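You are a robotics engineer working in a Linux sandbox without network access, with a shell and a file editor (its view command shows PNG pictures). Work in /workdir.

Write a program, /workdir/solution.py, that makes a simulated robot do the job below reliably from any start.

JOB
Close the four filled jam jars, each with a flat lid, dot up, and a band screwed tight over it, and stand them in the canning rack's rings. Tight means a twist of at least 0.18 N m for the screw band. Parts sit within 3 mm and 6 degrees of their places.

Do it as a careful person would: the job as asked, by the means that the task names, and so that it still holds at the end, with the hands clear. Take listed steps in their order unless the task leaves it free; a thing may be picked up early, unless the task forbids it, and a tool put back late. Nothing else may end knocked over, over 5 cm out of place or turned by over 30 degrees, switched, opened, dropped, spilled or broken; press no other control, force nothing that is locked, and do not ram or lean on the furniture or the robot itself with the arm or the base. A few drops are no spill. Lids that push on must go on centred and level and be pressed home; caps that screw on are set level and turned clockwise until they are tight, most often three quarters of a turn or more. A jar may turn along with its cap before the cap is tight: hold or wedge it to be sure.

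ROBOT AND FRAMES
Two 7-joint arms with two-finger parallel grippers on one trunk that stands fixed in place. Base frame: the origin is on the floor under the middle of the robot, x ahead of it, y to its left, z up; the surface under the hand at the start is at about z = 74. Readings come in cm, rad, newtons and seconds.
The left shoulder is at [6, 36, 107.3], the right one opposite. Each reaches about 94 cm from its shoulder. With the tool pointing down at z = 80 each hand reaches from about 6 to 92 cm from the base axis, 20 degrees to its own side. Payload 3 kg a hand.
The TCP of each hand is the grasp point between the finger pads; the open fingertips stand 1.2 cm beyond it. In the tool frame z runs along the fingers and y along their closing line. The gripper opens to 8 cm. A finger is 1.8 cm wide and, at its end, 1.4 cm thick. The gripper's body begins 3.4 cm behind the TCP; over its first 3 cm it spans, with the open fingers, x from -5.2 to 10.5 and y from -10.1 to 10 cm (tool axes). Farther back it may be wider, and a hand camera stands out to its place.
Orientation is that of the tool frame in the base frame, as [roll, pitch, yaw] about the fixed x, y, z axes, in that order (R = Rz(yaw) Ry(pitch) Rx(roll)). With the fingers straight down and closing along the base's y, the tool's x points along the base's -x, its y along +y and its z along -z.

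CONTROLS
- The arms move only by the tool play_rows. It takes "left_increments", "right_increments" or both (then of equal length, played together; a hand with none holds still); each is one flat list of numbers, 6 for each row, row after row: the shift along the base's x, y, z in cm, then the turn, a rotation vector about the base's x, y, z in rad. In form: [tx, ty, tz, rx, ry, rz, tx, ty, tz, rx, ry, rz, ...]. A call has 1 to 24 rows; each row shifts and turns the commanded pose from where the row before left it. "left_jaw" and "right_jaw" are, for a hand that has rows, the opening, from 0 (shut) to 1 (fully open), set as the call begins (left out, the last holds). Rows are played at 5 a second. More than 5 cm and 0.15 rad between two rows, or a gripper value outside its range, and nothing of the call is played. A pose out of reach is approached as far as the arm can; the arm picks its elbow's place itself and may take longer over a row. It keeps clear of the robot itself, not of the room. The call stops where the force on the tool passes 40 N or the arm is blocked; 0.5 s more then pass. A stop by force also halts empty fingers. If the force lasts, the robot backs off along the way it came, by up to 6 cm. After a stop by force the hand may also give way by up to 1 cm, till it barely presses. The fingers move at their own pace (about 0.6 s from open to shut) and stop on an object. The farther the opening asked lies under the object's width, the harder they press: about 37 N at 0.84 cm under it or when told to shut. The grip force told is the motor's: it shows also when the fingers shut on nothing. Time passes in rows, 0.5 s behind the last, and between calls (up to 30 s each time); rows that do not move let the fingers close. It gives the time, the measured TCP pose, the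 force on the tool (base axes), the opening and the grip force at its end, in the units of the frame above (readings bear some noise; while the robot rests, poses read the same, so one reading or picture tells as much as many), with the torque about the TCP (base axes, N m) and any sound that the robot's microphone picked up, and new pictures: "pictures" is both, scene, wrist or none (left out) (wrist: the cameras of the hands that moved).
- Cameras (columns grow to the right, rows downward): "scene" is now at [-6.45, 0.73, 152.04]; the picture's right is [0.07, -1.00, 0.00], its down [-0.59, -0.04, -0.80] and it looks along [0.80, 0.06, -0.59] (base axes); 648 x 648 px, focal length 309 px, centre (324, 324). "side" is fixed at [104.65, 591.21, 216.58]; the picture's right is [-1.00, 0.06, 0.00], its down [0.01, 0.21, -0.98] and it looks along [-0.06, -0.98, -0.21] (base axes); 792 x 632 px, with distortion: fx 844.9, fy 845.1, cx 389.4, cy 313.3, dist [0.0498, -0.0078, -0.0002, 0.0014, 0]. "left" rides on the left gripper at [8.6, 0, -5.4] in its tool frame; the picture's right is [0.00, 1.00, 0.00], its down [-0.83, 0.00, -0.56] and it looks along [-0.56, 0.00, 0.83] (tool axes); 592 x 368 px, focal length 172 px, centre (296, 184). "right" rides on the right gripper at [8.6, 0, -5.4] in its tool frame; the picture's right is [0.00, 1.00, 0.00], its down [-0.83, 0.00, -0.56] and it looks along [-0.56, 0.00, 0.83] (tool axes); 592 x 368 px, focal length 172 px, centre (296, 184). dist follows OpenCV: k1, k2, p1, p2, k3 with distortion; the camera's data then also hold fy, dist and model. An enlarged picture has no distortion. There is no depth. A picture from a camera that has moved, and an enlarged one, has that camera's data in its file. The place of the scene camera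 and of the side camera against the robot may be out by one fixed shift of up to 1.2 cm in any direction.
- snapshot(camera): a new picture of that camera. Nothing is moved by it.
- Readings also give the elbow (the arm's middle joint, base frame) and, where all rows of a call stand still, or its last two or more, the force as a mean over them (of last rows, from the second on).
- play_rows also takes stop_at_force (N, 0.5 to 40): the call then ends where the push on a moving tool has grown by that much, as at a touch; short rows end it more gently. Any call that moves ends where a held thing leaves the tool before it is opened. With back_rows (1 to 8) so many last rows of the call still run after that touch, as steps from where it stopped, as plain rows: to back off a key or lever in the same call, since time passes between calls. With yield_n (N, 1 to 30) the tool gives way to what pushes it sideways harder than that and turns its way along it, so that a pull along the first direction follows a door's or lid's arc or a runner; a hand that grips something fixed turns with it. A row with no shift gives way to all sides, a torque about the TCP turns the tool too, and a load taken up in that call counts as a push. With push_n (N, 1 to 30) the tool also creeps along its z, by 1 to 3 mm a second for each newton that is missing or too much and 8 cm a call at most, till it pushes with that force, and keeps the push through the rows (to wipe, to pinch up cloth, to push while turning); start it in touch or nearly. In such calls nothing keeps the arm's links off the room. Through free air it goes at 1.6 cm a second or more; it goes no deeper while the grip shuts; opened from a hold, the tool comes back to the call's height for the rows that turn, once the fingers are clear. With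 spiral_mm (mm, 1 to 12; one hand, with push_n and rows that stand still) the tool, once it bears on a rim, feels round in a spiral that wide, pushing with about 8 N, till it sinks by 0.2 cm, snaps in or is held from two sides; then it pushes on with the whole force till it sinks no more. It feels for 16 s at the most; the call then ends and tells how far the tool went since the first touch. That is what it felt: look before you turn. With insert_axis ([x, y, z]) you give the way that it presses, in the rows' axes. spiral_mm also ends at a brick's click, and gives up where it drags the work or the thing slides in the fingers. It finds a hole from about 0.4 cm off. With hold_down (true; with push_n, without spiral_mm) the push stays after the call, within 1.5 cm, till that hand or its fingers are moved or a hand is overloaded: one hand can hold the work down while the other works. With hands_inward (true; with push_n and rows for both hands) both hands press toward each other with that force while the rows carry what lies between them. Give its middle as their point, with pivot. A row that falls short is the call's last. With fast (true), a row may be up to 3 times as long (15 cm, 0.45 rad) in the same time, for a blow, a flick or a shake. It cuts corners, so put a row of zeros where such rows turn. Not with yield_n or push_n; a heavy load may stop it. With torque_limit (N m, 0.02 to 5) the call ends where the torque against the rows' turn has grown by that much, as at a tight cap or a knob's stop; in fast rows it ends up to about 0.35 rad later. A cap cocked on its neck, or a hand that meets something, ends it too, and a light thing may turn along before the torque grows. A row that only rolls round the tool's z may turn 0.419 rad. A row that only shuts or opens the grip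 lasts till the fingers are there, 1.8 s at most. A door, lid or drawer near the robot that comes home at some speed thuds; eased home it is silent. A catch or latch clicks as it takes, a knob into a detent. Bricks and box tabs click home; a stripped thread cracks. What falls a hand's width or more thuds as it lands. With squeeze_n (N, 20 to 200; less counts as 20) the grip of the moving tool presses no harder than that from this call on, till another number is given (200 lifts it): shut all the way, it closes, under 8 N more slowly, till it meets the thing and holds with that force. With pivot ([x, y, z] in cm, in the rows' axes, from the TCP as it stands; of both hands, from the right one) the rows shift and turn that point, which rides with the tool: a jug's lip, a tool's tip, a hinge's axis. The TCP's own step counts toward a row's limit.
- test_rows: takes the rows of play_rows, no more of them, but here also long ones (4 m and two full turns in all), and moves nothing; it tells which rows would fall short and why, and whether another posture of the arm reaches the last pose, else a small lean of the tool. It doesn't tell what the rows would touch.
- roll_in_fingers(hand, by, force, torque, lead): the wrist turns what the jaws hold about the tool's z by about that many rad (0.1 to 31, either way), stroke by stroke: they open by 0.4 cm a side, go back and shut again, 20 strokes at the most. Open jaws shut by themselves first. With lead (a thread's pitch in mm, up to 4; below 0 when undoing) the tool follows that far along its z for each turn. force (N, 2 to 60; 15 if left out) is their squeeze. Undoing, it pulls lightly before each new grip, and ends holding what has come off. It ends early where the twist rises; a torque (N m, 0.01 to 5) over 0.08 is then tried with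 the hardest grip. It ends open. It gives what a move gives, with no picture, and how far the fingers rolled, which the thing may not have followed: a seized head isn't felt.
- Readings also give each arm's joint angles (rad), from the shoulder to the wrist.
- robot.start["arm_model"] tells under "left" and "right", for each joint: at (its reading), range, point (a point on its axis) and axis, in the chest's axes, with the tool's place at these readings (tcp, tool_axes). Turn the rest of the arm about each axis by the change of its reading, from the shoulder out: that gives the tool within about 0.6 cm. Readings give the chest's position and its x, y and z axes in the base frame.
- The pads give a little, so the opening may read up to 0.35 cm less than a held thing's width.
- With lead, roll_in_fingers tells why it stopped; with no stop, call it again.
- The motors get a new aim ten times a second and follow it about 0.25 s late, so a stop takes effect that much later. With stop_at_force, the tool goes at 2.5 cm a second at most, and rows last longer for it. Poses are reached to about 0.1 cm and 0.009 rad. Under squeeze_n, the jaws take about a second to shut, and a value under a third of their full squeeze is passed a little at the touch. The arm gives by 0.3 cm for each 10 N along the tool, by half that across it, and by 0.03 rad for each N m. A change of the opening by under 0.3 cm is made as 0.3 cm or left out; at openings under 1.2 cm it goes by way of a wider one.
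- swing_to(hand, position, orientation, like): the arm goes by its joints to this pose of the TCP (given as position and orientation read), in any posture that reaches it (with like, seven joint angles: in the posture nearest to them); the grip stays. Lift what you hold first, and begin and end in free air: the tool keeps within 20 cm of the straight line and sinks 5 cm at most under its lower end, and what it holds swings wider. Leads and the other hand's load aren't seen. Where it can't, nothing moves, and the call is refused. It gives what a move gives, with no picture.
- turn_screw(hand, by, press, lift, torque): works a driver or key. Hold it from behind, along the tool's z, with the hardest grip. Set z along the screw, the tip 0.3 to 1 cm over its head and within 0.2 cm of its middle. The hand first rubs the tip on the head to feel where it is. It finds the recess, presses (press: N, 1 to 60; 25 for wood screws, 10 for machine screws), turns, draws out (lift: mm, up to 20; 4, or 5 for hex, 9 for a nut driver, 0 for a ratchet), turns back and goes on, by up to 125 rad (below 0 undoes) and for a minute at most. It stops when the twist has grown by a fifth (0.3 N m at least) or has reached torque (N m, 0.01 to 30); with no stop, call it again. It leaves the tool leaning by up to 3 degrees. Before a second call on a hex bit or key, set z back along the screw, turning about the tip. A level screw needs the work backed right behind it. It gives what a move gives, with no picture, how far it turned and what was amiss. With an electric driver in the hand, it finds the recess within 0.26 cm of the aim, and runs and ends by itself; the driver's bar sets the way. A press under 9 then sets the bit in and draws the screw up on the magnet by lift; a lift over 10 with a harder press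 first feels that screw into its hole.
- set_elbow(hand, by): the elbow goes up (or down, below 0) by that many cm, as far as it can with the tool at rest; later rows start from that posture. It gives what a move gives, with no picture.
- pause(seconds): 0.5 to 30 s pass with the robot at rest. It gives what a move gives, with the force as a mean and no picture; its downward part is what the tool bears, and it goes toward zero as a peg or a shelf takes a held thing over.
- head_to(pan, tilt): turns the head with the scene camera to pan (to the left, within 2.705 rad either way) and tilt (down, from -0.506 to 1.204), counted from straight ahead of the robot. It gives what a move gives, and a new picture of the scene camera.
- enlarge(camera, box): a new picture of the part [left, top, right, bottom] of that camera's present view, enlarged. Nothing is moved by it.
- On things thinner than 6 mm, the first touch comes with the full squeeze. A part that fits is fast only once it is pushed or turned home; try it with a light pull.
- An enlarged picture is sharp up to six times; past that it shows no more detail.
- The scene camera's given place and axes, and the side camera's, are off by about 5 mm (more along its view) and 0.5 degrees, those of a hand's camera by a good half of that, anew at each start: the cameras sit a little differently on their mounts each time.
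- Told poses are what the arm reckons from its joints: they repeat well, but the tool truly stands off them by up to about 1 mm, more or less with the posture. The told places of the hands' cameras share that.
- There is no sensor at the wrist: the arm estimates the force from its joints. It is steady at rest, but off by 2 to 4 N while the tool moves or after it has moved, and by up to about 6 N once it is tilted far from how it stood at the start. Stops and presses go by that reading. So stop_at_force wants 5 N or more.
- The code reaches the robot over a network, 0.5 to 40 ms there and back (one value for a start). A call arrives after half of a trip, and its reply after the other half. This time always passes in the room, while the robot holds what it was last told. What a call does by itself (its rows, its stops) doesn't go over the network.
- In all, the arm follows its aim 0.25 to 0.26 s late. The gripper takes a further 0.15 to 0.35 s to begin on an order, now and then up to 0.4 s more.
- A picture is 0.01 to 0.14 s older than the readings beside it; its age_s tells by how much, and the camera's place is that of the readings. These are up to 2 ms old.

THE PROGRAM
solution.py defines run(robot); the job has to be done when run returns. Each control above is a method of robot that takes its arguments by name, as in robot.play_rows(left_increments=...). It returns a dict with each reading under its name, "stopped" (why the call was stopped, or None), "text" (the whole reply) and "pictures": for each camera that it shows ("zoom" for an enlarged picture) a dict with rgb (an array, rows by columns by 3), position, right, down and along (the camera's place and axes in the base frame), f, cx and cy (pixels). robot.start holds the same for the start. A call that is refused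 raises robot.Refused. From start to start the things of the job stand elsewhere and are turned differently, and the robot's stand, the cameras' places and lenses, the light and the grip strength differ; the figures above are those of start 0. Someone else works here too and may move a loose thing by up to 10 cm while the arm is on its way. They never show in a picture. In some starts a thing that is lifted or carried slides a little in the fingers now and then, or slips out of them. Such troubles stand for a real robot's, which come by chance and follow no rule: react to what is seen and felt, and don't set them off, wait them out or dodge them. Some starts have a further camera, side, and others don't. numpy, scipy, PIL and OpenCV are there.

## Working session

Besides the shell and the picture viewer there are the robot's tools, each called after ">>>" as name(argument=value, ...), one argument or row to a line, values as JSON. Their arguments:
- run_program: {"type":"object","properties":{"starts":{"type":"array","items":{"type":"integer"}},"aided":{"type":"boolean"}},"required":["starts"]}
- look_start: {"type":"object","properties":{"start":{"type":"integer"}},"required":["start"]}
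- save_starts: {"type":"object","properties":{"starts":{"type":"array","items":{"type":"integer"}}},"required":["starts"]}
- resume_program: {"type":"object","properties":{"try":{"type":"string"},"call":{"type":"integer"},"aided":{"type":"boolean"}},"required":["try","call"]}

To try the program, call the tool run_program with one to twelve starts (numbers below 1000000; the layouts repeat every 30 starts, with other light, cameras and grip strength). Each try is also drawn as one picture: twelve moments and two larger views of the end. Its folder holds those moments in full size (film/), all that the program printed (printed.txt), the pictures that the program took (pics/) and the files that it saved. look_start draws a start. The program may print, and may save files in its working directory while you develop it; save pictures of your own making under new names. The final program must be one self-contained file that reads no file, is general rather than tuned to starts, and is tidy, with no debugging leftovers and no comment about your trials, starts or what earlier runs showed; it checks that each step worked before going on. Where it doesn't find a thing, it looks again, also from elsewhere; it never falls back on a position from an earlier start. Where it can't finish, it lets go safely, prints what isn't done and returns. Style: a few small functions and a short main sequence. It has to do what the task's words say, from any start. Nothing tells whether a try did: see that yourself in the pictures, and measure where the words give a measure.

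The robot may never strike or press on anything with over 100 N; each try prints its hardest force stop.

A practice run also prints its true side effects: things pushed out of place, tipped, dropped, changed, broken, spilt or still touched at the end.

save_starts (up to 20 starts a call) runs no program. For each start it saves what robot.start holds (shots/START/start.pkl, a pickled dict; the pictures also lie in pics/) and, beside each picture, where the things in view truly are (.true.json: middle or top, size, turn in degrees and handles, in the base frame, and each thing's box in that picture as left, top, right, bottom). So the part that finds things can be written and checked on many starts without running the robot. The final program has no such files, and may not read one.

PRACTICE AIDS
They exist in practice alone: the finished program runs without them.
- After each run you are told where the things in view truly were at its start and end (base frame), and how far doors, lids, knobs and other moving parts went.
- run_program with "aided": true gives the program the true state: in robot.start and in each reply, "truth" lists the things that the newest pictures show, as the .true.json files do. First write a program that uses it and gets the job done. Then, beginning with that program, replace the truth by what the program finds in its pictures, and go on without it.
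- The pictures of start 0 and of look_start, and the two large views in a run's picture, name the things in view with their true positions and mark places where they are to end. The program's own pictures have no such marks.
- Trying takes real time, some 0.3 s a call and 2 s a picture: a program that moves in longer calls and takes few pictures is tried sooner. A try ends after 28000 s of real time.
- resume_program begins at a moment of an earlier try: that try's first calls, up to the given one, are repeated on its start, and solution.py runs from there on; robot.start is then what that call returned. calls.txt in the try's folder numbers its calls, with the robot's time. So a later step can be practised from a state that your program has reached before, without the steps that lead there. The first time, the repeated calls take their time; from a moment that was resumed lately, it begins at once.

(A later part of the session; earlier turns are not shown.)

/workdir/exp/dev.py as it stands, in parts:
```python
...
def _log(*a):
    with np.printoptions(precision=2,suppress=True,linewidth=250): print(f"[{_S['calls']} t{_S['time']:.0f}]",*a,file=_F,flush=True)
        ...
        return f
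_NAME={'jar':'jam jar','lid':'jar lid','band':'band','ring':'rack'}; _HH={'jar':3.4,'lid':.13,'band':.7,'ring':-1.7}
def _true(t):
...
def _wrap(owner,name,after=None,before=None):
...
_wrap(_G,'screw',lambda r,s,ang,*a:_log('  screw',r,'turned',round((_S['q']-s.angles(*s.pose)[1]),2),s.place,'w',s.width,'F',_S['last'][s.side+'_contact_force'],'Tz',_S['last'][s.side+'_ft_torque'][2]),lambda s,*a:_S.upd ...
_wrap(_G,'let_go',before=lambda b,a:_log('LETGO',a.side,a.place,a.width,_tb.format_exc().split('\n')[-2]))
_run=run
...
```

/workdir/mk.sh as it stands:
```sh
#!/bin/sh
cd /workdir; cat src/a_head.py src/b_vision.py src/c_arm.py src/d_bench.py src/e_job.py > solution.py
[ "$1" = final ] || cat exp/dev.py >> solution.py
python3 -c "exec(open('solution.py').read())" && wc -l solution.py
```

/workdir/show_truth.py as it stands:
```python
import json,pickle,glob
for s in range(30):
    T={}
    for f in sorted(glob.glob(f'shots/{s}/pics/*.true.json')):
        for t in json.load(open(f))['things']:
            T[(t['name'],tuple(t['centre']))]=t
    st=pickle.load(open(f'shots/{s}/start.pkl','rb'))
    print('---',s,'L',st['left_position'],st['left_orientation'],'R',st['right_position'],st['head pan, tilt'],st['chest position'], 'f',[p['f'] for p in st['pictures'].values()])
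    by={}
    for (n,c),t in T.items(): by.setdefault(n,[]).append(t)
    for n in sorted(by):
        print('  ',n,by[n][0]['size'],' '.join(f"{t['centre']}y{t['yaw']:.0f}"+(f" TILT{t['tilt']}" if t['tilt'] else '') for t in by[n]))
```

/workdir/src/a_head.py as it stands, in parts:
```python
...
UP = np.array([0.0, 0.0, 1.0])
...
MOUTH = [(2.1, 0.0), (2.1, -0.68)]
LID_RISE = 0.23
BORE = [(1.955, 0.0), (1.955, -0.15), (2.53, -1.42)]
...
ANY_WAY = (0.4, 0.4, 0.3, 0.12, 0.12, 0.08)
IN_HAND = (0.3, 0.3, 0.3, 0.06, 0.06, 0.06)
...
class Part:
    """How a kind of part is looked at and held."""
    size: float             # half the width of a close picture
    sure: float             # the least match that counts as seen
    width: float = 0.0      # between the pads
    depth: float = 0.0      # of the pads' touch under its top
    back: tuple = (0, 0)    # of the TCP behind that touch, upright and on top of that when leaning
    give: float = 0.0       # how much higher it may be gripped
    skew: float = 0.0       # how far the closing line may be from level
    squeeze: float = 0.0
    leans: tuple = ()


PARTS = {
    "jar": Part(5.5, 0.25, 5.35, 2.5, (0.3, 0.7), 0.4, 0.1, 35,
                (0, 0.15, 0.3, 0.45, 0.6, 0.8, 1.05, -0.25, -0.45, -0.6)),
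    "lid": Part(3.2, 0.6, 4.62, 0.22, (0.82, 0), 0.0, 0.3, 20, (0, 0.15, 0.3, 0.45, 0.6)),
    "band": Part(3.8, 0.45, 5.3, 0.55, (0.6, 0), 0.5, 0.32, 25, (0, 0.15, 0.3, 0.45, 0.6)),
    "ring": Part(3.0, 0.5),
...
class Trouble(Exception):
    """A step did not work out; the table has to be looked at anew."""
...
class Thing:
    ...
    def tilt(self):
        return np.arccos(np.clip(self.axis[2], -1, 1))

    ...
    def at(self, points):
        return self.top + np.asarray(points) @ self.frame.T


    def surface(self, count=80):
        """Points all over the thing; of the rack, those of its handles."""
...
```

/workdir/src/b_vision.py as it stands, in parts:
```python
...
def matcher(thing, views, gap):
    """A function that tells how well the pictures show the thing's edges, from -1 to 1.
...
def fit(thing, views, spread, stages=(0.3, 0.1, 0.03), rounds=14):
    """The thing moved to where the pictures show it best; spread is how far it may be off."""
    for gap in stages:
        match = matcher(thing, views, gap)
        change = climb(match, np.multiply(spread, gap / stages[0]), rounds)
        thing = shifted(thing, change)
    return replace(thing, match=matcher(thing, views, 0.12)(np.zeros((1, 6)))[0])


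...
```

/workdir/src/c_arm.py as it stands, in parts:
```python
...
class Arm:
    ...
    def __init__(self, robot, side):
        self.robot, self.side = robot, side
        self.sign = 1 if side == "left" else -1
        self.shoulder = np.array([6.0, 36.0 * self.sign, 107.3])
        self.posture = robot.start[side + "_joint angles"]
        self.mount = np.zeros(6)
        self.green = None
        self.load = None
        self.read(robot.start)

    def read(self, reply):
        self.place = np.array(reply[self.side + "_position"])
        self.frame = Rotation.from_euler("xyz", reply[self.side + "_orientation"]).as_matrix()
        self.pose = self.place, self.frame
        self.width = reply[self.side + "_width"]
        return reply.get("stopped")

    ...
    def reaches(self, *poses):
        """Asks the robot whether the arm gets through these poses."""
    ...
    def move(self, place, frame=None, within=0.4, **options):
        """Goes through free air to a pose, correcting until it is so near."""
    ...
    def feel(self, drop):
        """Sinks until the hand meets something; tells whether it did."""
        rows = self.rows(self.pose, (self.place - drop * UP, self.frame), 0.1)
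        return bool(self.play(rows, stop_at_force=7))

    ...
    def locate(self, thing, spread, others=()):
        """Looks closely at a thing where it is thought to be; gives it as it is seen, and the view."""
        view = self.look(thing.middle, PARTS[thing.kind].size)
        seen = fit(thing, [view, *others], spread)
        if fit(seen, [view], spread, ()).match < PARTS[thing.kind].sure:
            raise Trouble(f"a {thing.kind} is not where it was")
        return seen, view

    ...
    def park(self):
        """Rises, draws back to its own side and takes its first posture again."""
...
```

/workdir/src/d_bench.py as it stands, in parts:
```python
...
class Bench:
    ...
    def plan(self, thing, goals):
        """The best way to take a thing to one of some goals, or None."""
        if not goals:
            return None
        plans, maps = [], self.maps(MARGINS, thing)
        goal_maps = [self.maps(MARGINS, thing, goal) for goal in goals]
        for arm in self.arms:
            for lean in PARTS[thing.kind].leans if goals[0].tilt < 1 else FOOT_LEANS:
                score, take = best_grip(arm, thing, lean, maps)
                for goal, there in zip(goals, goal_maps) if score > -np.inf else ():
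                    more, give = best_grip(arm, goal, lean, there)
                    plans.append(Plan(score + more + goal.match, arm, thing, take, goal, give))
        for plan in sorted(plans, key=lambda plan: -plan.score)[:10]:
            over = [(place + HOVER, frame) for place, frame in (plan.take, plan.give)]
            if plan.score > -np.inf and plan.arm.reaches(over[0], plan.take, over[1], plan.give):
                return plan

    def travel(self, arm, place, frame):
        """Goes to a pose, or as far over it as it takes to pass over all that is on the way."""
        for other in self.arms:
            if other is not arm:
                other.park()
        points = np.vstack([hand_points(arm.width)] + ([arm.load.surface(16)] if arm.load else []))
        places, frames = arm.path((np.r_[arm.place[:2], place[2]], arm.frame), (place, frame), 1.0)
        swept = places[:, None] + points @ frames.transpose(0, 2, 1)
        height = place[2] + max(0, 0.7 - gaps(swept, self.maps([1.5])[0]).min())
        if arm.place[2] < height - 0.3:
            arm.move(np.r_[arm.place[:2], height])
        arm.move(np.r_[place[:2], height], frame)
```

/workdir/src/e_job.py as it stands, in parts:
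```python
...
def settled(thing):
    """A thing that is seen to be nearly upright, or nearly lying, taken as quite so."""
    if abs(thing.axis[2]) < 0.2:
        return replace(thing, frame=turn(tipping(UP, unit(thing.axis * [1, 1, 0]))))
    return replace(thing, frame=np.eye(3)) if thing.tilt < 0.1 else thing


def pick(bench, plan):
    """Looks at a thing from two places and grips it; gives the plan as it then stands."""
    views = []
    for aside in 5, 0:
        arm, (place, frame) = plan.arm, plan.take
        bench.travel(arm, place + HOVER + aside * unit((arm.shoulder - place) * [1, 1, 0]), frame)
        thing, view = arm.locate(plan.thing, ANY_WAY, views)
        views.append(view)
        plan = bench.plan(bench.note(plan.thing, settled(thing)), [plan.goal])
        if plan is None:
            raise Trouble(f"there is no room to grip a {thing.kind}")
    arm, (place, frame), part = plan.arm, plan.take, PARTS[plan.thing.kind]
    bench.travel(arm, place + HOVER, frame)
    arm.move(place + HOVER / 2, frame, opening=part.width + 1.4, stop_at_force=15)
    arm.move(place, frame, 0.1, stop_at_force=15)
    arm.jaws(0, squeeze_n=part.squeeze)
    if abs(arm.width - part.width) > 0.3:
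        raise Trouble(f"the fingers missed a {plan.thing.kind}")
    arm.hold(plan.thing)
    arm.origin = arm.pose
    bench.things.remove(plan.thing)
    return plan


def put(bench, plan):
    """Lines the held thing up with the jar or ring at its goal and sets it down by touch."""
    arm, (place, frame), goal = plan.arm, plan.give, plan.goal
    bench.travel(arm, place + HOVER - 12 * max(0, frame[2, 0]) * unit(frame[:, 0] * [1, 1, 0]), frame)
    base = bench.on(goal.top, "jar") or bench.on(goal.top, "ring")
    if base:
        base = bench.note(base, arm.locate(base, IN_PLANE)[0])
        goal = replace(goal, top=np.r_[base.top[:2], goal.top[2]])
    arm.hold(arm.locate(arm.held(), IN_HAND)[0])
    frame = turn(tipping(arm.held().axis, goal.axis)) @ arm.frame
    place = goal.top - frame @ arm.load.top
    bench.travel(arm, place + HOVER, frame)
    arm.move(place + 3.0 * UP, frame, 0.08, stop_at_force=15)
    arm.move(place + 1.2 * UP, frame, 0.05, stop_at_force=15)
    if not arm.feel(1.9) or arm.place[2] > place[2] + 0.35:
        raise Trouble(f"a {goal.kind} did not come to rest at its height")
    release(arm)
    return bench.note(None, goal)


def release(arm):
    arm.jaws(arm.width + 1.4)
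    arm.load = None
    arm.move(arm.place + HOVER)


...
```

```bash
cd /workdir && sed -n '147,165p' runs/015_start26/calls.txt | cut -c1-330; python3 show_truth.py 2>&1 | head -70 | cut -c1-260
```

```text
147 208.9 s play_rows
148 211.2 s play_rows
149 213.4 s play_rows
150 214.3 s play_rows
151 215.2 s play_rows
152 217.8 s play_rows
153 219.3 s play_rows
154 224.4 s play_rows
155 224.5 s enlarge
156 224.6 s enlarge
157 225.9 s play_rows
158 228.4 s play_rows
159 229.3 s play_rows
160 230.2 s play_rows
161 231.7 s play_rows
162 232.6 s play_rows
163 233.6 s play_rows
164 235.1 s play_rows
165 236.0 s play_rows
--- 0 L [55.39, 28.39, 103.05] [3.142, 0.0, 3.141] R [56.73, -18.68, 104.15] [0.073, 0.637] [0.02, -0.0, 107.29] f [308.6, 171.5, 171.5, 844.9]
   canning board [72.0, 26.5, 0.8] [72.6, 11.8, 74.4]y-90
   canning rack [21.8, 19.6, 4.8] [74.8, 11.8, 77.2]y-90
   filled jam jar [5.4, 5.4, 6.8] [73.9, 29.5, 78.2]y-146 [84.0, 31.0, 78.2]y-153 [59.7, 25.9, 78.2]y-46 [69.7, 41.9, 78.2]y116
   flat jar lid [4.7, 4.7, 0.5] [81.5, -4.7, 76.7]y-90 [81.5, -12.7, 76.7]y-90 [73.5, -4.7, 76.7]y-90 [73.5, -12.7, 76.7]y-90
   lid stand [12.6, 12.6, 1.6] [77.5, -8.7, 75.6]y-90
   screw band [5.4, 5.4, 1.4] [83.0, -21.3, 75.5]y-28 [60.3, 8.3, 75.5]y166 [59.0, -5.0, 75.5]y13 TILT17 [64.0, -23.5, 75.5]y-118
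--- 1 L [50.53, 22.32, 104.92] [3.142, 0.0, 3.142] R [52.53, -22.03, 103.55] [0.01, 0.681] [-0.0, 0.0, 107.3] f [331.3, 171.5, 171.5, 844.9]
   canning board [72.0, 26.5, 0.8] [73.3, 1.7, 74.4]y-90
   canning rack [21.8, 19.6, 4.8] [75.5, 1.7, 77.2]y-90
   filled jam jar [5.4, 5.4, 6.8] [82.2, 19.4, 78.2]y-84 [80.2, 28.8, 78.2]y-95 [65.0, 16.6, 78.2]y-1 [70.8, 26.4, 78.2]y-102
   flat jar lid [4.7, 4.7, 0.5] [82.3, -14.7, 76.7]y-90 [82.4, -22.7, 76.7]y-90 [74.3, -14.8, 76.7]y-90 [74.4, -22.8, 76.7]y-90
   lid stand [12.6, 12.6, 1.6] [78.3, -18.7, 75.6]y-90
   screw band [5.4, 5.4, 1.4] [87.2, -34.6, 75.2]y92 TILT10 [59.2, -32.3, 75.3]y23 TILT12 [68.9, -31.3, 75.5]y-38 [63.8, -13.9, 75.5]y85
--- 2 L [55.14, 17.83, 105.89] [-3.141, -0.002, 3.141] R [59.42, -33.65, 101.94] [-0.03, 0.56] [-0.0, 0.0, 107.29] f [257.3, 171.5, 171.5]
   canning board [72.0, 26.5, 0.8] [72.1, 1.0, 74.4]y-89
   canning rack [21.8, 19.6, 4.8] [74.3, 1.0, 77.2]y-89
   filled jam jar [5.4, 5.4, 6.8] [83.8, 19.7, 78.2]y-146 [59.3, 25.7, 78.2]y-101 [72.7, 18.9, 78.2]y30 [70.1, 31.9, 78.2]y-86
   flat jar lid [4.7, 4.7, 0.5] [81.3, -15.4, 76.7]y-89 [81.4, -23.4, 76.7]y-89 [73.3, -15.5, 76.7]y-89 [73.4, -23.5, 76.7]y-89
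   lid stand [12.6, 12.6, 1.6] [77.3, -19.4, 75.6]y-89
   screw band [5.4, 5.4, 1.4] [86.0, -34.9, 75.2]y61 TILT10 [63.8, -14.1, 75.5]y-89 [66.1, -23.1, 75.5]y-50 [59.2, -1.9, 75.5]y60
--- 3 L [54.1, 11.46, 102.1] [-3.141, 0.0, -3.142] R [52.96, -35.28, 108.14] [-0.08, 0.686] [0.0, -0.0, 107.29] f [283.3, 171.5, 171.5]
   canning board [72.0, 26.5, 0.8] [73.0, 2.0, 74.4]y-90
   canning rack [21.8, 19.6, 4.8] [75.2, 2.0, 77.2]y-90
   filled jam jar [5.4, 5.4, 6.8] [58.0, 25.5, 77.8]y102 TILT15 [86.2, 28.9, 78.2]y-81 [79.1, 19.0, 78.2]y27 [70.7, 34.0, 78.2]y-100
   flat jar lid [4.7, 4.7, 0.5] [82.0, -14.5, 76.7]y-90 [82.0, -22.5, 76.7]y-90 [74.0, -14.5, 76.7]y-90 [74.0, -22.5, 76.7]y-90
   lid stand [12.6, 12.6, 1.6] [78.0, -18.5, 75.6]y-90
   screw band [5.4, 5.4, 1.4] [84.5, -32.8, 75.4]y-159 TILT16 [60.5, -8.7, 75.5]y-23 [64.5, -21.8, 75.5]y-90 [65.1, -30.0, 75.5]y94
--- 4 L [52.48, 22.57, 99.97] [3.141, 0.0, -3.142] R [48.29, -29.41, 105.77] [0.073, 0.73] [0.0, -0.0, 107.32] f [261.6, 171.5, 171.5]
   canning board [72.0, 26.5, 0.8] [73.0, 7.0, 74.4]y-90
   canning rack [21.8, 19.6, 4.8] [75.2, 7.0, 77.2]y-90
   filled jam jar [5.4, 5.4, 6.8] [60.2, 2.1, 78.2]y-151 [60.4, 29.1, 78.2]y108 [83.1, 24.7, 78.2]y14 [69.1, 40.6, 78.2]y-120
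   flat jar lid [4.7, 4.7, 0.5] [82.0, -9.5, 76.7]y-90 [82.0, -17.5, 76.7]y-90 [74.0, -9.5, 76.7]y-90 [74.0, -17.5, 76.7]y-90
   screw band [5.4, 5.4, 1.4] [80.0, -26.8, 75.5]y17 [64.5, -8.0, 75.5]y-90 [60.0, -19.2, 75.5]y157 [60.8, -29.8, 75.2]y-54 TILT11
--- 5 L [48.23, 5.54, 100.6] [3.141, -0.002, 3.142] R [49.56, -37.64, 108.53] [-0.185, 0.702] [0.01, -0.01, 107.31] f [304.6, 171.5, 171.5, 347.9]
   canning board [72.0, 26.5, 0.8] [73.1, -7.3, 74.4]y-89
   canning rack [21.8, 19.6, 4.8] [75.3, -7.3, 77.2]y-89
   filled jam jar [5.4, 5.4, 6.8] [79.4, 16.3, 78.2]y7 [60.2, 2.9, 78.2]y72 [62.8, 18.1, 78.2]y9 [71.0, 25.6, 78.2]y38
   flat jar lid [4.7, 4.7, 0.5] [82.3, -23.7, 76.7]y-89 [82.5, -31.7, 76.7]y-89 [74.3, -23.8, 76.7]y-89 [74.5, -31.8, 76.7]y-89
   screw band [5.4, 5.4, 1.4] [83.8, -40.4, 75.5]y34 [59.3, -21.3, 75.3]y-148 TILT14 [59.8, -30.6, 75.4]y163 TILT16 [61.5, -43.9, 75.2]y-55 TILT11
--- 6 L [55.72, 22.8, 101.26] [-3.14, 0.002, -3.14] R [62.92, -26.7, 100.95] [-0.002, 0.674] [-0.01, 0.01, 107.29] f [291.3, 171.5, 171.5]
   canning board [72.0, 26.5, 0.8] [78.0, 12.0, 74.4]y-90
   canning rack [21.8, 19.6, 4.8] [80.2, 12.0, 77.2]y-90
   filled jam jar [5.4, 5.4, 6.8] [75.4, 34.9, 78.2]y-175 [59.0, 21.7, 76.6]y-96 TILT90 [66.7, 30.8, 78.2]y169 [74.3, 45.6, 78.2]y90
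   flat jar lid [4.7, 4.7, 0.5] [87.0, -4.5, 76.7]y-90 [87.0, -12.5, 76.7]y-90 [79.0, -4.5, 76.7]y-90 [79.0, -12.5, 76.7]y-90
   lid stand [12.6, 12.6, 1.6] [83.0, -8.5, 75.6]y-90
   screw band [5.4, 5.4, 1.4] [86.0, -24.3, 75.5]y122 TILT17 [65.7, 2.3, 75.5]y-79 [69.5, -11.8, 75.5]y-90 [67.0, -21.4, 75.5]y-41
--- 7 L [59.84, 23.78, 99.44] [-3.141, 0.0, 3.141] R [55.79, -33.46, 105.69] [-0.106, 0.595] [-0.01, -0.01, 107.29] f [298.8, 171.5, 171.5, 844.9]
   canning board [72.0, 26.5, 0.8] [73.0, -3.0, 74.4]y-90
   canning rack [21.8, 19.6, 4.8] [75.2, -3.0, 77.2]y-90
   filled jam jar [5.4, 5.4, 6.8] [80.0, 14.0, 78.2]y-120 [80.5, 23.2, 78.2]y-41 [65.9, 20.5, 78.2]y176 [72.3, 32.0, 78.2]y149
   flat jar lid [4.7, 4.7, 0.5] [82.0, -19.5, 76.7]y-90 [82.0, -27.5, 76.7]y-90 [74.0, -19.5, 76.7]y-90 [74.0, -27.5, 76.7]y-90
   lid stand [12.6, 12.6, 1.6] [78.0, -23.5, 75.6]y-90
   screw band [5.4, 5.4, 1.4] [78.1, -38.1, 75.5]y-134 [64.8, -21.9, 75.5]y-3 [61.1, -35.1, 75.5]y102 [58.8, -10.9, 75.3]y93 TILT13
--- 8 L [62.24, 25.33, 100.7] [3.141, 0.0, -3.141] R [52.5, -30.73, 100.57] [-0.068, 0.927] [0.02, 0.0, 107.3] f [265.3, 171.5, 171.5]
   canning board [72.0, 26.5, 0.8] [73.2, 1.8, 74.4]y-89
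   canning rack [21.8, 19.6, 4.8] [75.1, 0.7, 77.2]y-85
   filled jam jar [5.4, 5.4, 6.8] [85.0, 19.8, 78.2]y11 [87.6, 34.1, 77.9]y-117 TILT16 [63.7, 19.3, 78.2]y-52 [70.3, 34.9, 78.2]y44
   flat jar lid [4.7, 4.7, 0.5] [82.4, -14.5, 76.7]y-89 [82.5, -22.5, 76.7]y-89 [74.4, -14.6, 76.7]y-89 [74.5, -22.6, 76.7]y-89
   lid stand [12.6, 12.6, 1.6] [78.5, -18.6, 75.6]y-89
   screw band [5.4, 5.4, 1.4] [85.0, -30.1, 75.5]y128 [58.9, 5.1, 75.3]y20 TILT13 [61.0, -30.8, 75.5]y-17 [60.2, -17.3, 75.5]y91
--- 9 L [61.34, 28.29, 99.92] [-3.142, 0.0, -3.141] R [54.31, -14.36, 101.72] [0.054, 0.794] [0.01, -0.01, 107.3] f [310.4, 171.5, 171.5]
   canning board [72.0, 26.5, 0.8] [73.0, 12.0, 74.4]y-90
   canning leaflet [42.0, 19.3, 26.5] [99.8, 14.9, 87.3]y-94
   canning rack [21.8, 19.6, 4.8] [75.2, 12.0, 77.2]y-90
   filled jam jar [5.4, 5.4, 6.8] [58.1, 35.5, 77.9]y129 TILT16 [60.8, 20.9, 78.2]y165 [69.0, 29.5, 78.2]y-70 [72.9, 43.9, 78.2]y-38
   flat jar lid [4.7, 4.7, 0.5] [82.0, -4.5, 76.7]y-90 [82.0, -12.5, 76.7]y-90 [74.0, -4.5, 76.7]y-90 [74.0, -12.5, 76.7]y-90
   lid stand [12.6, 12.6, 1.6] [78.0, -8.5, 75.6]y-90
   screw band [5.4, 5.4, 1.4] [86.7, -19.8, 75.4]y99 TILT16 [68.1, -20.7, 75.5]y-107 [65.7, -6.7, 75.5]y101 [59.1, 10.6, 75.4]y-59 TILT15
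--- 10 L [63.88, 13.5, 100.48] [3.14, -0.002, -3.141] R [54.01, -31.52, 105.37] [-0.054, 0.773] [-0.01, -0.02, 107.28] f [274.1, 171.5, 171.5]
```

```bash
cd /workdir && cat > exp/ed.py <<'E'
def sub(f,a,b,n=1):
    f='/workdir/'+f if '/' in f else '/workdir/src/'+{'a':'a_head','b':'b_vision','c':'c_arm','d':'d_bench','e':'e_job'}[f]+'.py'
    s=open(f).read(); assert s.count(a)>=1,(f,a); assert n==0 or s.count(a)==n,(f,a,s.count(a)); open(f,'w').write(s.replace(a,b))
E
python3 - <<'E'
exec(open('exp/ed.py').read())
sub('a','''    squeeze: float = 0.0
''','''    squeeze: float = 0.0
    play: float = 0.35      # how much higher than its goal the hand may stop
''')
sub('a','''0.4, 0.1, 35,
''','''0.4, 0.1, 35, 0.35,
''')
sub('a','Part(3.2, 0.6, 4.62, 0.22, (0.82, 0), 0.0, 0.3, 20, (','Part(3.2, 0.55, 4.62, 0.35, (0.82, 0), 0.35, 0.3, 20, 0.9, (')
sub('a','0.32, 25, (','0.32, 25, 0.35, (')
sub('a','LID_RISE = 0.23','LID_RISE = 0.35')
sub('a','''self.frame.T


    def surface''','''self.frame.T

    def surface''')
sub('b','''    return replace(thing, match=matcher(thing, views, 0.12)(np.zeros((1, 6)))[0])
''','''    return replace(thing, match=matcher(thing, views, 0.07)(np.zeros((1, 6)))[0])


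def refit(thing, views, spread):
    """The better of a free fit and one that at first keeps the thing's height and tilt."""
    slid = fit(thing, views, np.multiply(spread, [1, 1, 0, 0, 0, 0]), (0.3, 0.1))
    fits = fit(thing, views, spread), fit(slid, views, np.divide(spread, 3), (0.1, 0.03))
    return max(fits, key=lambda found: found.match)
''')
sub('c','seen = fit(thing, [view, *others], spread)','seen = refit(thing, [view, *others], spread)')
sub('c','''        self.load = None
        self.read(robot.start)''','''        self.load, self.origin = None, None
        self.read(robot.start)''')
sub('d','''            if plan.score > -np.inf and plan.arm.reaches(over[0], plan.take, over[1], plan.give):
                return plan
''','''            if plan.score > -np.inf and self.alone(plan.arm).reaches(over[0], plan.take, over[1], plan.give):
                return plan

    def alone(self, arm):
        """Gets the other arm out of this one's way."""
        self.arms[arm is self.arms[0]].park()
        return arm
''')
sub('d','''        for other in self.arms:
            if other is not arm:
                other.park()
''','''        self.alone(arm)
''')
sub('e','''    arm.move(place + 1.2 * UP, frame, 0.05, stop_at_force=15)
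    if not arm.feel(1.9) or arm.place[2] > place[2] + 0.35:
        raise Trouble(f"a {goal.kind} did not come to rest at its height")
    release(arm)
''','''    play = PARTS[goal.kind].play
    arm.move(place + (play + 0.8) * UP, frame, 0.05, stop_at_force=15)
    if not arm.feel(play + 1.5) or arm.place[2] > place[2] + play:
        raise Trouble(f"a {goal.kind} did not come to rest at its height")
    release(arm)
    arm.locate(goal, IN_HAND)
''')
sub('e',"thing, view = arm.locate(plan.thing, ANY_WAY, views)","thing, view = arm.locate(settled(plan.thing), ANY_WAY, views)")
sub('exp/dev.py',"_HH={'jar':3.4,'lid':.13,","_HH={'jar':3.4,'lid':.28,")
sub('exp/dev.py',"_wrap(_G,'let_go'","""def _mv(r,s,place,frame=None,within=.4,**k):
    if len(_S['ms'])>2 or np.linalg.norm(place-s.place)>within: _log('   move',s.side,place,'within',within,'misses',*[m-place for m in _S['ms']])
_wrap(Arm,'move',_mv,lambda *a,**k:_S.update(ms=[]))
_wrap(Arm,'play',lambda r,s,*a,**k:_S.setdefault('ms',[]).append(s.place))
_wrap(_G,'let_go'""")
E
./mk.sh; python3 show_truth.py | grep -o "^--- [0-9]*\|filled jam jar.*" | grep -o "^--- [0-9]*\|\[[^]]*\]y[-0-9]* TILT[0-9]*" | tr '\n' ' '
```

```text
987 solution.py
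--- 0 --- 1 --- 2 --- 3 [58.0, 25.5, 77.8]y102 TILT15 --- 4 --- 5 --- 6 [59.0, 21.7, 76.6]y-96 TILT90 --- 7 --- 8 [87.6, 34.1, 77.9]y-117 TILT16 --- 9 [58.1, 35.5, 77.9]y129 TILT16 --- 10 [91.5, 26.5, 76.7]y98 TILT90 [58.0, 16.4, 77.8]y-151 TILT15 --- 11 [58.1, 25.0, 77.9]y163 TILT16 --- 12 --- 13 [54.6, 14.4, 76.6]y-94 TILT90 [58.2, -0.8, 77.9]y-123 TILT17 --- 14 [58.1, 4.3, 77.9]y147 TILT16 [58.0, 14.1, 77.9]y-138 TILT15 --- 15 --- 16 [59.4, 14.9, 76.6]y-86 TILT90 --- 17 [59.3, 24.7, 76.7]y-90 TILT91 --- 18 --- 19 [91.0, 42.6, 76.6]y85 TILT90 --- 20 [54.0, 42.9, 76.7]y-80 TILT91 --- 21 --- 22 [87.9, 34.6, 77.9]y-27 TILT16 --- 23 [88.0, 20.9, 77.9]y-44 TILT15 --- 24 --- 25 [54.1, 2.0, 76.6]y-81 TILT90 --- 26 --- 27 [91.6, 26.8, 76.6]y88 TILT90 [54.2, 11.7, 76.7]y94 TILT91 --- 28 [91.3, 28.2, 76.6]y-95 TILT90 [54.9, 24.5, 76.6]y87 TILT90 --- 29 
```

>>> run_program(
  starts=[26,1],
  aided=true,
)

```text
start 26: the program ran to its end; ended at 1945 s after 1102 calls; force stops 0; side effects: none; picture: runs/016_start26/film.png
truly, at the start (base frame, cm): canning rack middle [75.3, 2.0, 77.2], turned -90.0 degrees; filled jam jar middle [80.0, 19.0, 78.2], turned -120.0 degrees; flat jar lid middle [82.2, -14.5, 76.7], turned -90.0 degrees; filled jam jar middle [84.4, 28.7, 78.2], turned 152.0 degrees; flat jar lid middle [82.3, -22.5, 76.7], turned -90.0 degrees; filled jam jar middle [61.2, 24.0, 78.2], turned -134.0 degrees; flat jar lid middle [74.2, -14.5, 76.7], turned -90.0 degrees; filled jam jar middle [71.0, 32.7, 78.2], turned 173.0 degrees; flat jar lid middle [74.3, -22.5, 76.7], turned -90.0 degrees; screw band middle [78.9, -30.5, 75.5], turned -90.0 degrees; screw band middle [64.7, -13.1, 75.5], turned -90.0 degrees; screw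 band middle [61.4, -21.3, 75.5], turned -130.0 degrees; screw band middle [65.3, -30.8, 75.5], turned 67.0 degrees; lid stand middle [78.3, -18.5, 75.6], turned -90.0 degrees; canning board middle [73.1, 2.0, 74.4], turned -90.0 degrees
truly, at the end (base frame, cm): canning rack middle [75.4, 2.0, 77.2], turned -90.0 degrees; filled jam jar middle [80.0, 6.3, 78.9], turned 112.0 degrees; flat jar lid middle [80.0, 6.3, 82.3], turned 132.0 degrees; filled jam jar middle [79.9, -2.3, 78.9], turned -113.0 degrees; flat jar lid middle [69.3, -10.0, 81.6], turned 158.0 degrees; filled jam jar middle [69.4, -10.0, 78.2], turned 84.0 degrees; flat jar lid middle [79.9, -2.3, 82.3], turned 79.0 degrees; filled jam jar middle [71.1, 32.7, 78.2], turned 173.0 degrees; flat jar lid middle [74.4, -22.5, 76.7], turned -90.0 degrees; screw band middle [69.4, -10.0, 81.3], turned 67.0 degrees; screw band middle [80.0, 6.3, 82.0], turned 66.0 degrees; screw band middle [79.9, -2.3, 82.0], turned -152.0 degrees; screw band middle [65.4, -30.8, 75.5], turned 67.0 degrees; lid stand middle [78.4, -18.5, 75.6], turned -90.0 degrees; canning board middle [73.2, 2.0, 74.4], turned -90.0 degrees; canning leaflet middle [99.8, 4.3, 87.3], turned -90.0 degrees
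Looking again: the left arm was stopped: stopped in row 3 (left hand): the held thing left the tool; the commanded pose is now the measured one
Looking again: the left arm was stopped: stopped in row 2 (left hand): the force on the tool changed by as much as was asked; the commanded pose now lies on the row's line, as far along as the tool got
Looking again: a band did not come to rest at its height
Looking again: the left arm was stopped: stopped in row 2 (left hand): the force on the tool changed by as much as was asked; the commanded pose now lies on the row's line, as far along as the tool got
Looking again: the left arm was stopped: stopped in row 2 (left hand): the force on the tool changed by as much as was asked; the commanded pose now lies on the row's line, as far along as the tool got
Looking again: a band did not come to rest at its height
Looking again: a jar is not where it was
Looking again: the left arm was stopped: stopped in row 2 (left hand): the force on the tool changed by as much as was asked; the commanded pose now lies on the row's line, as far along as the tool got
Looking again: a jar is not where it was
Looking again: a jar is not where it was
Looking again: a ring is not where it was
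Looking again: a jar is not where it was
Not done

start 1: the program ran to its end; ended at 1565 s after 891 calls; force stops 0; side effects: none; picture: runs/016_start1/film.png
truly, at the start (base frame, cm): canning rack middle [75.5, 1.7, 77.2], turned -90.0 degrees; filled jam jar middle [82.2, 19.4, 78.2], turned -84.0 degrees; flat jar lid middle [82.3, -14.7, 76.7], turned -90.0 degrees; filled jam jar middle [80.2, 28.8, 78.2], turned -95.0 degrees; flat jar lid middle [82.4, -22.7, 76.7], turned -90.0 degrees; filled jam jar middle [65.0, 16.6, 78.2], turned -1.0 degrees; flat jar lid middle [74.3, -14.8, 76.7], turned -90.0 degrees; filled jam jar middle [70.8, 26.4, 78.2], turned -102.0 degrees; flat jar lid middle [74.4, -22.8, 76.7], turned -90.0 degrees; screw band middle [87.2, -34.6, 75.2], turned 92.0 degrees; screw band middle [59.2, -32.3, 75.3], turned 23.0 degrees; screw band middle [68.9, -31.3, 75.5], turned -38.0 degrees; screw band middle [63.8, -13.9, 75.5], turned 85.0 degrees; lid stand middle [78.3, -18.7, 75.6], turned -90.0 degrees; canning board middle [73.3, 1.7, 74.4], turned -90.0 degrees
truly, at the end (base frame, cm): canning rack middle [75.4, 1.8, 77.2], turned -89.0 degrees; filled jam jar middle [66.2, -11.1, 78.2], turned -105.0 degrees; flat jar lid middle [79.7, 6.5, 82.3], turned 108.0 degrees; filled jam jar middle [65.8, 14.3, 78.2], turned -105.0 degrees; flat jar lid middle [65.8, 14.2, 81.6], turned -50.0 degrees; filled jam jar middle [79.6, 6.5, 78.9], turned -172.0 degrees; flat jar lid middle [66.3, -11.0, 81.6], turned 21.0 degrees; filled jam jar middle [70.8, 26.4, 78.2], turned -102.0 degrees; flat jar lid middle [74.4, -22.8, 76.7], turned -90.0 degrees; screw band middle [87.2, -34.6, 75.2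], turned 92.0 degrees; screw band middle [59.2, -32.3, 75.3], turned 22.0 degrees; screw band middle [66.3, -10.0, 81.8], turned -29.0 degrees; screw band middle [79.6, 6.5, 82.0], turned -152.0 degrees; canning board middle [73.3, 1.7, 74.4], turned -90.0 degrees; canning leaflet middle [101.4, -7.1, 87.3], turned -88.0 degrees; lid stand middle [78.4, -18.8, 75.6], turned -90.0 degrees
Looking again: a band did not come to rest at its height
Looking again: the left arm was stopped: stopped in row 2 (left hand): the force on the tool changed by as much as was asked; the commanded pose now lies on the row's line, as far along as the tool got
Looking again: the left arm was stopped: stopped in row 2 (left hand): the force on the tool changed by as much as was asked; the commanded pose now lies on the row's line, as far along as the tool got
Looking again: a band did not come to rest at its height
Looking again: the right arm was stopped: stopped in row 2 (right hand): the force on the tool changed by as much as was asked; the commanded pose now lies on the row's line, as far along as the tool got
Looking again: a band did not come to rest at its height
Looking again: a band is not where it was
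Looking again: the left arm was stopped: stopped in row 2 (left hand): the force on the tool changed by as much as was asked; the commanded pose now lies on the row's line, as far along as the tool got
Looking again: a band is not where it was
Looking again: a band is not where it was
Looking again: a band is not where it was
Looking again: the left arm was stopped: stopped in row 2 (left hand): the force on the tool changed by as much as was asked; the commanded pose now lies on the row's line, as far along as the tool got
Looking again: the left arm was stopped: stopped in row 2 (left hand): the force on the tool changed by as much as was asked; the commanded pose now lies on the row's line, as far along as the tool got
Not done
```

```bash
cd /workdir && grep -v "test_rows\|SURVEY" runs/016_start26/log.txt | sed 's/stopped in row \([0-9]*\) (\([a-z]*\) hand): the force on the tool changed.*/FORCE row \1/; s/<run_path>.Trouble: //' | head -120 | cut -c1-200
```

```text
[40 t69] cal left [ 0.18  0.08 -0.05 -0.28  0.12 -0.15] 0.19
[52 t94] cal right [-0.03 -0.19  0.16 -0.03  0.25  0.08] 0.41
[56 t94] PICK jar[80.05, 18.84, 81.71] t1.1 m0.65 left lean 0 to [65.75 14.25 81.6 ] score 13.9
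[58 t115]    seen jar[80.07, 18.84, 81.61] t0.1 m0.72 d [ 0.02  0.01 -0.11]  | err [0.08, -0.16, 0.01] t0
[61 t116]    seen jar[80.06, 18.88, 81.61] t0.2 m0.74 d [-0.01  0.04  0.01]  | err [0.06, -0.13, 0.01] t0
[67 t124]    move left [80.06 18.88 79.41] within 0.1 misses [-0.08 -0.01 -0.14] [0.03 0.   0.13] [-0.   -0.04 -0.02]
[68 t127]   held left w 5.31 lean 0 at [80.06 18.84 79.39] miss [-0.   -0.04 -0.02]
[69 t128]    play_rows {} stopped in row 3 (left hand): the held thing left the tool; the commanded pose is now the measured one
[69 t128] LETGO left [80.02 18.82 86.95] 3.73 the left arm was stopped: stopped in row 3 (left hand): the held thing left the tool; the commanded pose is now the measured one
[100 t172] PICK jar[79.83, 18.64, 81.83] t1.4 m0.69 left lean 0 to [65.75 14.25 81.6 ] score 14.0
[102 t190]    seen jar[79.88, 18.64, 81.67] t0.1 m0.68 d [ 0.06 -0.01 -0.16]  | err [0.09, -0.17, 0.07] t0
[105 t192]    seen jar[79.9, 18.66, 81.65] t0.2 m0.75 d [ 0.02  0.02 -0.02]  | err [0.09, -0.14, 0.05] t0
[111 t200]    move left [79.9  18.66 79.45] within 0.1 misses [-0.    0.08  0.09] [ 0.01 -0.07 -0.11] [0.01 0.05 0.  ]
[112 t202]   held left w 5.27 lean 0 at [79.9  18.7  79.43] miss [-0.    0.04 -0.02]
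[115 t205]    seen jar[65.74, 14.33, 89.08] t0.2 m0.50 d [-0.02  0.06  0.  ]  | err [0.03, -0.06, 0.08] t0
[121 t213]    move left [65.78 14.22 80.53] within 0.05 misses [-0.07 -0.06 -0.02] [0.03 0.05 0.01] [ 0.04 -0.03 -0.06]
[122 t217]   felt True [65.82 14.18 79.46] sank 1.01 F [0.0, -0.6, -1.9]
[125 t220]    seen jar[65.86, 14.19, 81.59] t0.4 m0.70 d [ 0.11 -0.06 -0.01]  | err [0.07, -0.13, -0.01] t0
[132 t225] PICK lid[82.17, -14.53, 77.12] t1.1 m0.41 right lean 9 to [65.75 14.25 81.95] score 9.3
[134 t230]    seen lid[82.24, -14.49, 76.98] t0.3 m0.96 d [ 0.07  0.04 -0.14]  | err [0.04, 0.01, -0.0] t0
[137 t231]    seen lid[82.24, -14.49, 77.01] t0.3 m0.96 d [ 0.   -0.01  0.03]  | err [0.04, 0.0, 0.03] t0
[142 t239]   held right w 4.59 lean 9 at [ 82.15 -14.36  77.5 ] miss [-0.    0.05  0.03]
[145 t244]    seen jar[65.77, 14.3, 81.6] t0.0 m0.69 d [0.02 0.05 0.  ]  | err [-0.03, 0.0, -0.0] t0
[146 t244]    seen lid[64.61, 15.65, 89.47] t0.2 m0.92 d [0.02 0.02 0.03]  | err [0.01, -0.05, 0.09] t0
[151 t251]    move right [65.68 14.43 84.11] within 0.05 misses [0.05 0.06 0.09] [-0.02 -0.05 -0.06] [-0.03  0.06  0.06]
[152 t255]   felt True [65.62 14.47 82.77] sank 1.4 F [-1.2, -0.4, 1.8]
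[155 t258]    seen lid[65.72, 14.37, 81.87] t2.0 m0.96 d [-0.05  0.07 -0.08]  | err [0.01, -0.03, -0.01] t0
[159 t258] PICK band[64.75, -13.15, 76.21] t0.0 m0.52 right lean 0 to [65.77 14.3  82.5 ] score 10.0
[161 t261]    seen band[64.75, -13.0, 76.05] t0.7 m0.83 d [ 0.    0.15 -0.16]  | err [0.06, 0.11, -0.15] t0
[164 t263]    seen band[64.72, -13.04, 76.11] t0.3 m0.86 d [-0.03 -0.05  0.06]  | err [0.02, 0.06, -0.09] t0
[169 t271]   held right w 5.29 lean 0 at [ 64.67 -13.03  76.19] miss [-0.05  0.01 -0.01]
[172 t274]    seen jar*[65.75, 14.31, 81.6] t0.0 m0.58 d [-0.02  0.01  0.  ]  | err [-0.05, 0.01, -0.0] t0
[173 t274]    seen band[65.75, 14.25, 90.05] t1.1 m0.75 d [-0.05  0.01  0.09]  | err [-0.04, 0.06, 0.05] t0
[178 t282]    move right [65.75 14.3  83.64] within 0.05 misses [ 0.08 -0.03 -0.01] [-0.02  0.06 -0.01] [-0.03 -0.05 -0.04]
[179 t286]   felt True [65.73 14.29 82.48] sank 1.12 F [-0.9, -0.7, 0.7]
[182 t289]    seen band[65.72, 14.24, 82.39] t0.6 m0.70 d [-0.03 -0.07 -0.11]  | err [0.01, 0.04, -0.11] t0
[187 t298]    seen band[65.86, 14.17, 82.35] t0.0 m0.70 d [ 0.11 -0.14 -0.15]  | err [0.16, -0.03, -0.15] t0
[188 t298]    seen jar*[65.76, 14.11, 81.6] t0.0 m0.51 d [ 0.01 -0.2   0.  ]  | err [0.06, -0.09, -0.0] t0
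[192 t305]    move left [65.76 14.11 81.95] within 0.05 misses [-0.04  0.02 -0.04] [ 0.04 -0.07 -0.01] [0.02 0.03 0.01]
[194 t313]   screw False turned 4.4 [65.81 14.05 81.61] w 5.26 F [-7.2, 3.7, 27.7] Tz -0.07
[200 t326]    seen band[66.1, 14.2, 82.03] t0.0 m0.78 d [ 0.24  0.03 -0.31]  | err [0.1, 0.0, -0.17] t0
[201 t326]    seen jar*[66.04, 14.06, 81.6] t0.0 m0.47 d [ 0.28 -0.05  0.  ]  | err [0.04, -0.14, -0.0] t0
[205 t339]    play_rows {'push_n': 28, 'torque_limit': 0.25} stopped in row 21 (left hand): the torque grew by the amount asked; the commanded pose is now the measured one
[205 t339]   screw True turned 3.54 [66.2  14.01 81.37] w 5.26 F [-0.2, 0.1, -1.2] Tz -0.11
[206 t341]    play_rows {'push_n': 28, 'torque_limit': 0.25} stopped in row 8 (left hand): the torque grew by the amount asked; the commanded pose is now the measured one
[206 t341]   screw True turned 0.19 [66.53 14.17 81.33] w 5.26 F [-1.8, 3.5, 5.6] Tz -0.08
[211 t351]    seen band[66.55, 14.16, 81.89] t0.0 m0.83 d [ 0.45 -0.04 -0.14]  | err [0.15, -0.04, -0.11] t0
[212 t351]    seen jar*[66.5, 14.06, 81.6] t0.0 m0.50 d [ 0.46 -0.01  0.  ]  | err [0.1, -0.14, -0.0] t0
[213 t351] PICK jar*[66.5, 14.06, 81.6] t0.0 m0.50 left lean 9 to [79.71  6.33 82.3 ] score 15.0
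[215 t357]    seen jar*[66.52, 14.04, 81.54] t0.8 m0.62 d [ 0.02 -0.01 -0.06]  | err [0.16, -0.18, -0.06] t0
[218 t359]    seen jar*[66.5, 14.08, 81.56] t0.3 m0.54 d [-0.02  0.04  0.02]  | err [0.11, -0.12, -0.04] t0
[223 t368]   held left w 5.36 lean 9 at [66.54 14.06 79.52] miss [0.01 0.03 0.06]
[226 t373]    seen ring[79.77, 6.32, 75.5] t0.0 m0.89 d [ 0.06 -0.01  0.  ] 
[227 t373]    seen jar*[78.12, 6.28, 89.76] t0.7 m0.29 d [0.11 0.04 0.01]  | err [0.09, -0.05, -0.04] t0
[232 t381]    move left [79.62  6.27 81.4 ] within 0.05 misses [0.09 0.05 0.  ] [-0.02 -0.08  0.04] [-0.01  0.04 -0.02]
[233 t385]   felt True [79.65  6.3  80.23] sank 1.15 F [-0.1, 0.4, -2.4]
[236 t388]    seen jar*[79.66, 6.34, 82.11] t3.0 m0.47 d [-0.11  0.02 -0.19]  | err [-0.22, -0.04, -0.18] t0
[265 t435] PICK jar[84.53, 28.52, 81.77] t0.3 m0.54 left lean 9 to [ 66.25 -11.    81.6 ] score 13.5
[267 t460]    seen jar[84.51, 28.61, 81.6] t0.3 m0.71 d [-0.01  0.09 -0.17]  | err [0.0, -0.11, 0.0] t0
[270 t461]    seen jar[84.51, 28.61, 81.6] t0.1 m0.70 d [ 0.  0. -0.]  | err [0.02, -0.09, -0.0] t0
[275 t470]   held left w 5.27 lean 9 at [84.47 28.59 79.55] miss [-0.    0.03  0.05]
[278 t474]    seen jar[66.02, -12.73, 90.85] t0.1 m0.64 d [0.03 0.03 0.06]  | err [0.03, -0.03, 0.05] t0
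[283 t484]   felt True [ 66.2  -11.08  79.51] sank 1.14 F [0.3, 0.4, -1.6]
[286 t488]    seen jar[66.22, -11.04, 81.57] t0.6 m0.70 d [-0.03 -0.04 -0.03]  | err [0.04, -0.18, -0.03] t0
[292 t494] PICK lid[74.24, -14.62, 77.13] t2.5 m0.41 right lean 0 to [ 66.25 -11.    81.95] score 9.3
[294 t497]    seen lid[74.28, -14.51, 76.96] t0.3 m0.96 d [ 0.04  0.11 -0.17]  | err [-0.02, -0.01, -0.02] t0
[297 t499]    seen lid[74.39, -14.57, 76.83] t1.4 m0.97 d [ 0.1  -0.06 -0.13]  | err [0.09, -0.07, -0.15] t0
[302 t507]   held right w 4.61 lean 9 at [ 74.49 -14.65  77.28] miss [ 0.01 -0.01 -0.02]
[305 t513]    seen jar[66.2, -10.86, 81.6] t0.0 m0.71 d [-0.05  0.14  0.  ]  | err [0.0, 0.04, -0.0] t0
[306 t513]    seen lid[66.89, -9.46, 89.7] t0.4 m0.95 d [-0.05 -0.16  0.16]  | err [-0.01, 0.04, 0.12] t0
[311 t520]    move right [ 66.29 -10.58  83.93] within 0.05 misses [ 0.06 -0.06 -0.01] [-0.09  0.07 -0.01] [ 0.04 -0.02 -0.  ]
[312 t524]   felt True [ 66.32 -10.55  82.82] sank 1.11 F [-0.3, -1.2, 0.6]
[315 t527]    seen lid[66.25, -10.87, 81.9] t0.1 m0.97 d [ 0.05 -0.   -0.05]  | err [-0.05, 0.03, 0.02] t0
[322 t532] PICK band[79.66, 6.25, 82.98] t0.0 m0.78 left lean 9 to [ 66.2  -10.86  82.5 ] score 9.5
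[324 t537]    seen band[79.76, 6.26, 82.69] t0.9 m0.90 d [ 0.1   0.02 -0.29]  | err [0.05, -0.14, -0.01] t0
[327 t539]    seen band[79.76, 6.25, 82.66] t0.8 m0.88 d [ 0.   -0.01 -0.03]  | err [0.05, -0.15, -0.04] t0
[332 t547]   held left w 5.27 lean 9 at [79.7   6.16 82.69] miss [ 0.01 -0.03 -0.01]
[335 t551]    seen jar*[66.22, -11.03, 81.6] t0.0 m0.34 d [ 0.02 -0.17  0.  ]  | err [0.02, -0.13, -0.0] t0
[336 t551]    seen band[66.16, -12.67, 90.02] t0.9 m0.73 d [ 0.06 -0.05  0.02]  | err [-0.04, -0.18, -0.08] t1
[338 t555]    play_rows {'stop_at_force': 15} FORCE row 2
[338 t555] LETGO left [ 66.32 -11.14  88.98] 5.27 the left arm was stopped: FORCE row 2
[343 t567]   felt False [79.75  6.06 82.64] sank 2.01 F [-1.5, 1.8, 6.6]
[374 t616] PICK band[61.43, -21.35, 76.3] t0.0 m0.51 right lean 0 to [ 66.29 -11.07  82.5 ] score 10.0
[376 t640]    seen band[61.46, -21.23, 76.05] t1.0 m0.81 d [ 0.03  0.12 -0.25]  | err [0.07, 0.07, -0.15] t0
[379 t641]    seen band[61.41, -21.28, 76.14] t0.2 m0.87 d [-0.06 -0.05  0.09]  | err [0.01, 0.02, -0.06] t0
[384 t650]   held right w 5.24 lean 0 at [ 61.37 -21.37  76.2 ] miss [-0.04 -0.09 -0.  ]
[387 t652]    seen jar*[66.24, -11.06, 81.6] t0.0 m0.51 d [-0.05  0.02  0.  ]  | err [0.04, -0.16, -0.0] t0
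[388 t652]    seen band[66.36, -11.02, 89.51] t1.0 m0.77 d [ 0.03 -0.04 -0.4 ]  | err [-0.04, 0.09, -0.09] t0
[394 t661]    move right [ 66.2  -11.11  84.11] within 0.05 misses [-0.04  0.03  0.01] [0.07 0.02 0.01] [-0.08  0.01 -0.  ]
[395 t664]   felt True [ 66.21 -11.17  83.43] sank 0.68 F [0.2, -0.3, 0.9]
[395 t664] LETGO right [ 66.21 -11.17  83.43] 5.2 a band did not come to rest at its height
[399 t674]   felt True [ 61.37 -21.38  76.63] sank 1.57 F [0.1, 0.0, 0.3]
[430 t719] PICK band[79.72, 6.09, 82.96] t0.0 m0.73 left lean 9 to [ 66.19 -10.99  82.5 ] score 9.5
[432 t738]    seen band[79.85, 6.08, 82.68] t0.1 m0.90 d [ 0.14 -0.01 -0.28]  | err [0.05, -0.12, -0.02] t0
[435 t739]    seen band[79.86, 6.14, 82.73] t0.1 m0.85 d [0.01 0.05 0.05]  | err [0.06, -0.06, 0.03] t0
[440 t748]   held left w 5.27 lean 9 at [79.78  6.13 82.75] miss [-0.01  0.05 -0.02]
[443 t751]    seen jar*[66.24, -11.02, 81.6] t0.0 m0.43 d [ 0.06 -0.03  0.  ]  | err [0.04, -0.12, -0.0] t0
[444 t751]    seen band[65.9, -12.92, 89.91] t0.7 m0.76 d [-0.02 -0.04 -0.11]  | err [-0.0, -0.13, -0.09] t0
[446 t754]    play_rows {'stop_at_force': 15} FORCE row 2
[446 t754] LETGO left [ 66.26 -11.03  88.99] 5.27 the left arm was stopped: FORCE row 2
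[452 t769]   felt False [79.85  6.15 82.66] sank 2.12 F [-0.7, 0.7, 5.3]
[484 t817] PICK band[79.76, 6.22, 82.95] t0.0 m0.77 left lean 9 to [ 66.18 -11.    82.5 ] score 9.5
[486 t835]    seen band[79.88, 6.2, 82.66] t0.6 m0.89 d [ 0.12 -0.02 -0.29]  | err [0.07, -0.1, -0.04] t0
[489 t837]    seen band[79.87, 6.22, 82.66] t0.3 m0.88 d [-0.01  0.02  0.  ]  | err [0.06, -0.08, -0.04] t0
[494 t845]   held left w 5.27 lean 9 at [79.84  6.17 82.65] miss [ 0.04  0.01 -0.05]
[497 t849]    seen jar*[66.24, -11.07, 81.6] t0.0 m0.34 d [ 0.06 -0.07  0.  ]  | err [0.04, -0.17, -0.0] t0
[498 t849]    seen band[65.89, -12.74, 90.02] t1.1 m0.74 d [ 0.02 -0.05  0.03]  | err [-0.01, -0.15, 0.02] t0
[500 t853]    play_rows {'stop_at_force': 15} FORCE row 2
[500 t853] LETGO left [ 66.23 -11.21  89.  ] 5.27 the left arm was stopped: FORCE row 2
[504 t864]   felt True [79.88  6.09 82.67] sank 1.97 F [0.8, 0.7, -2.7]
[534 t911] PICK band[61.4, -21.31, 76.38] t0.0 m0.49 right lean 0 to [ 66.16 -11.04  82.5 ] score 10.0
[536 t927]    seen band[61.52, -21.29, 76.07] t1.0 m0.81 d [ 0.12  0.02 -0.31]  | err [0.04, 0.11, -0.13] t0
[539 t928]    seen band[61.44, -21.36, 76.2] t0.3 m0.88 d [-0.09 -0.07  0.13]  | err [-0.06, 0.03, 0.0] t0
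[544 t936]   held right w 5.22 lean 0 at [ 61.43 -21.38  76.29] miss [-0.01 -0.02  0.04]
[547 t939]    seen jar*[66.17, -11.01, 81.6] t0.0 m0.55 d [0.01 0.02 0.  ]  | err [-0.03, -0.11, -0.0] t0
[548 t939]    seen band[66.21, -11.02, 89.91] t1.6 m0.71 d [0.04 0.03 0.02]  | err [0.02, 0.1, -0.09] t1
[553 t947]    move right [ 66.13 -11.06  83.72] within 0.05 misses [-0.01 -0.03 -0.04] [-0.01 -0.02 -0.05] [0.07 0.02 0.11]
[554 t949]   felt True [ 66.2  -11.03  83.09] sank 0.74 F [0.9, -0.6, 1.6]
[554 t949] LETGO right [ 66.2  -11.03  83.09] 5.22 a band did not come to rest at its height
[558 t960]   felt True [ 61.44 -21.3   76.27] sank 1.94 F [-0.5, -0.3, 2.5]
```

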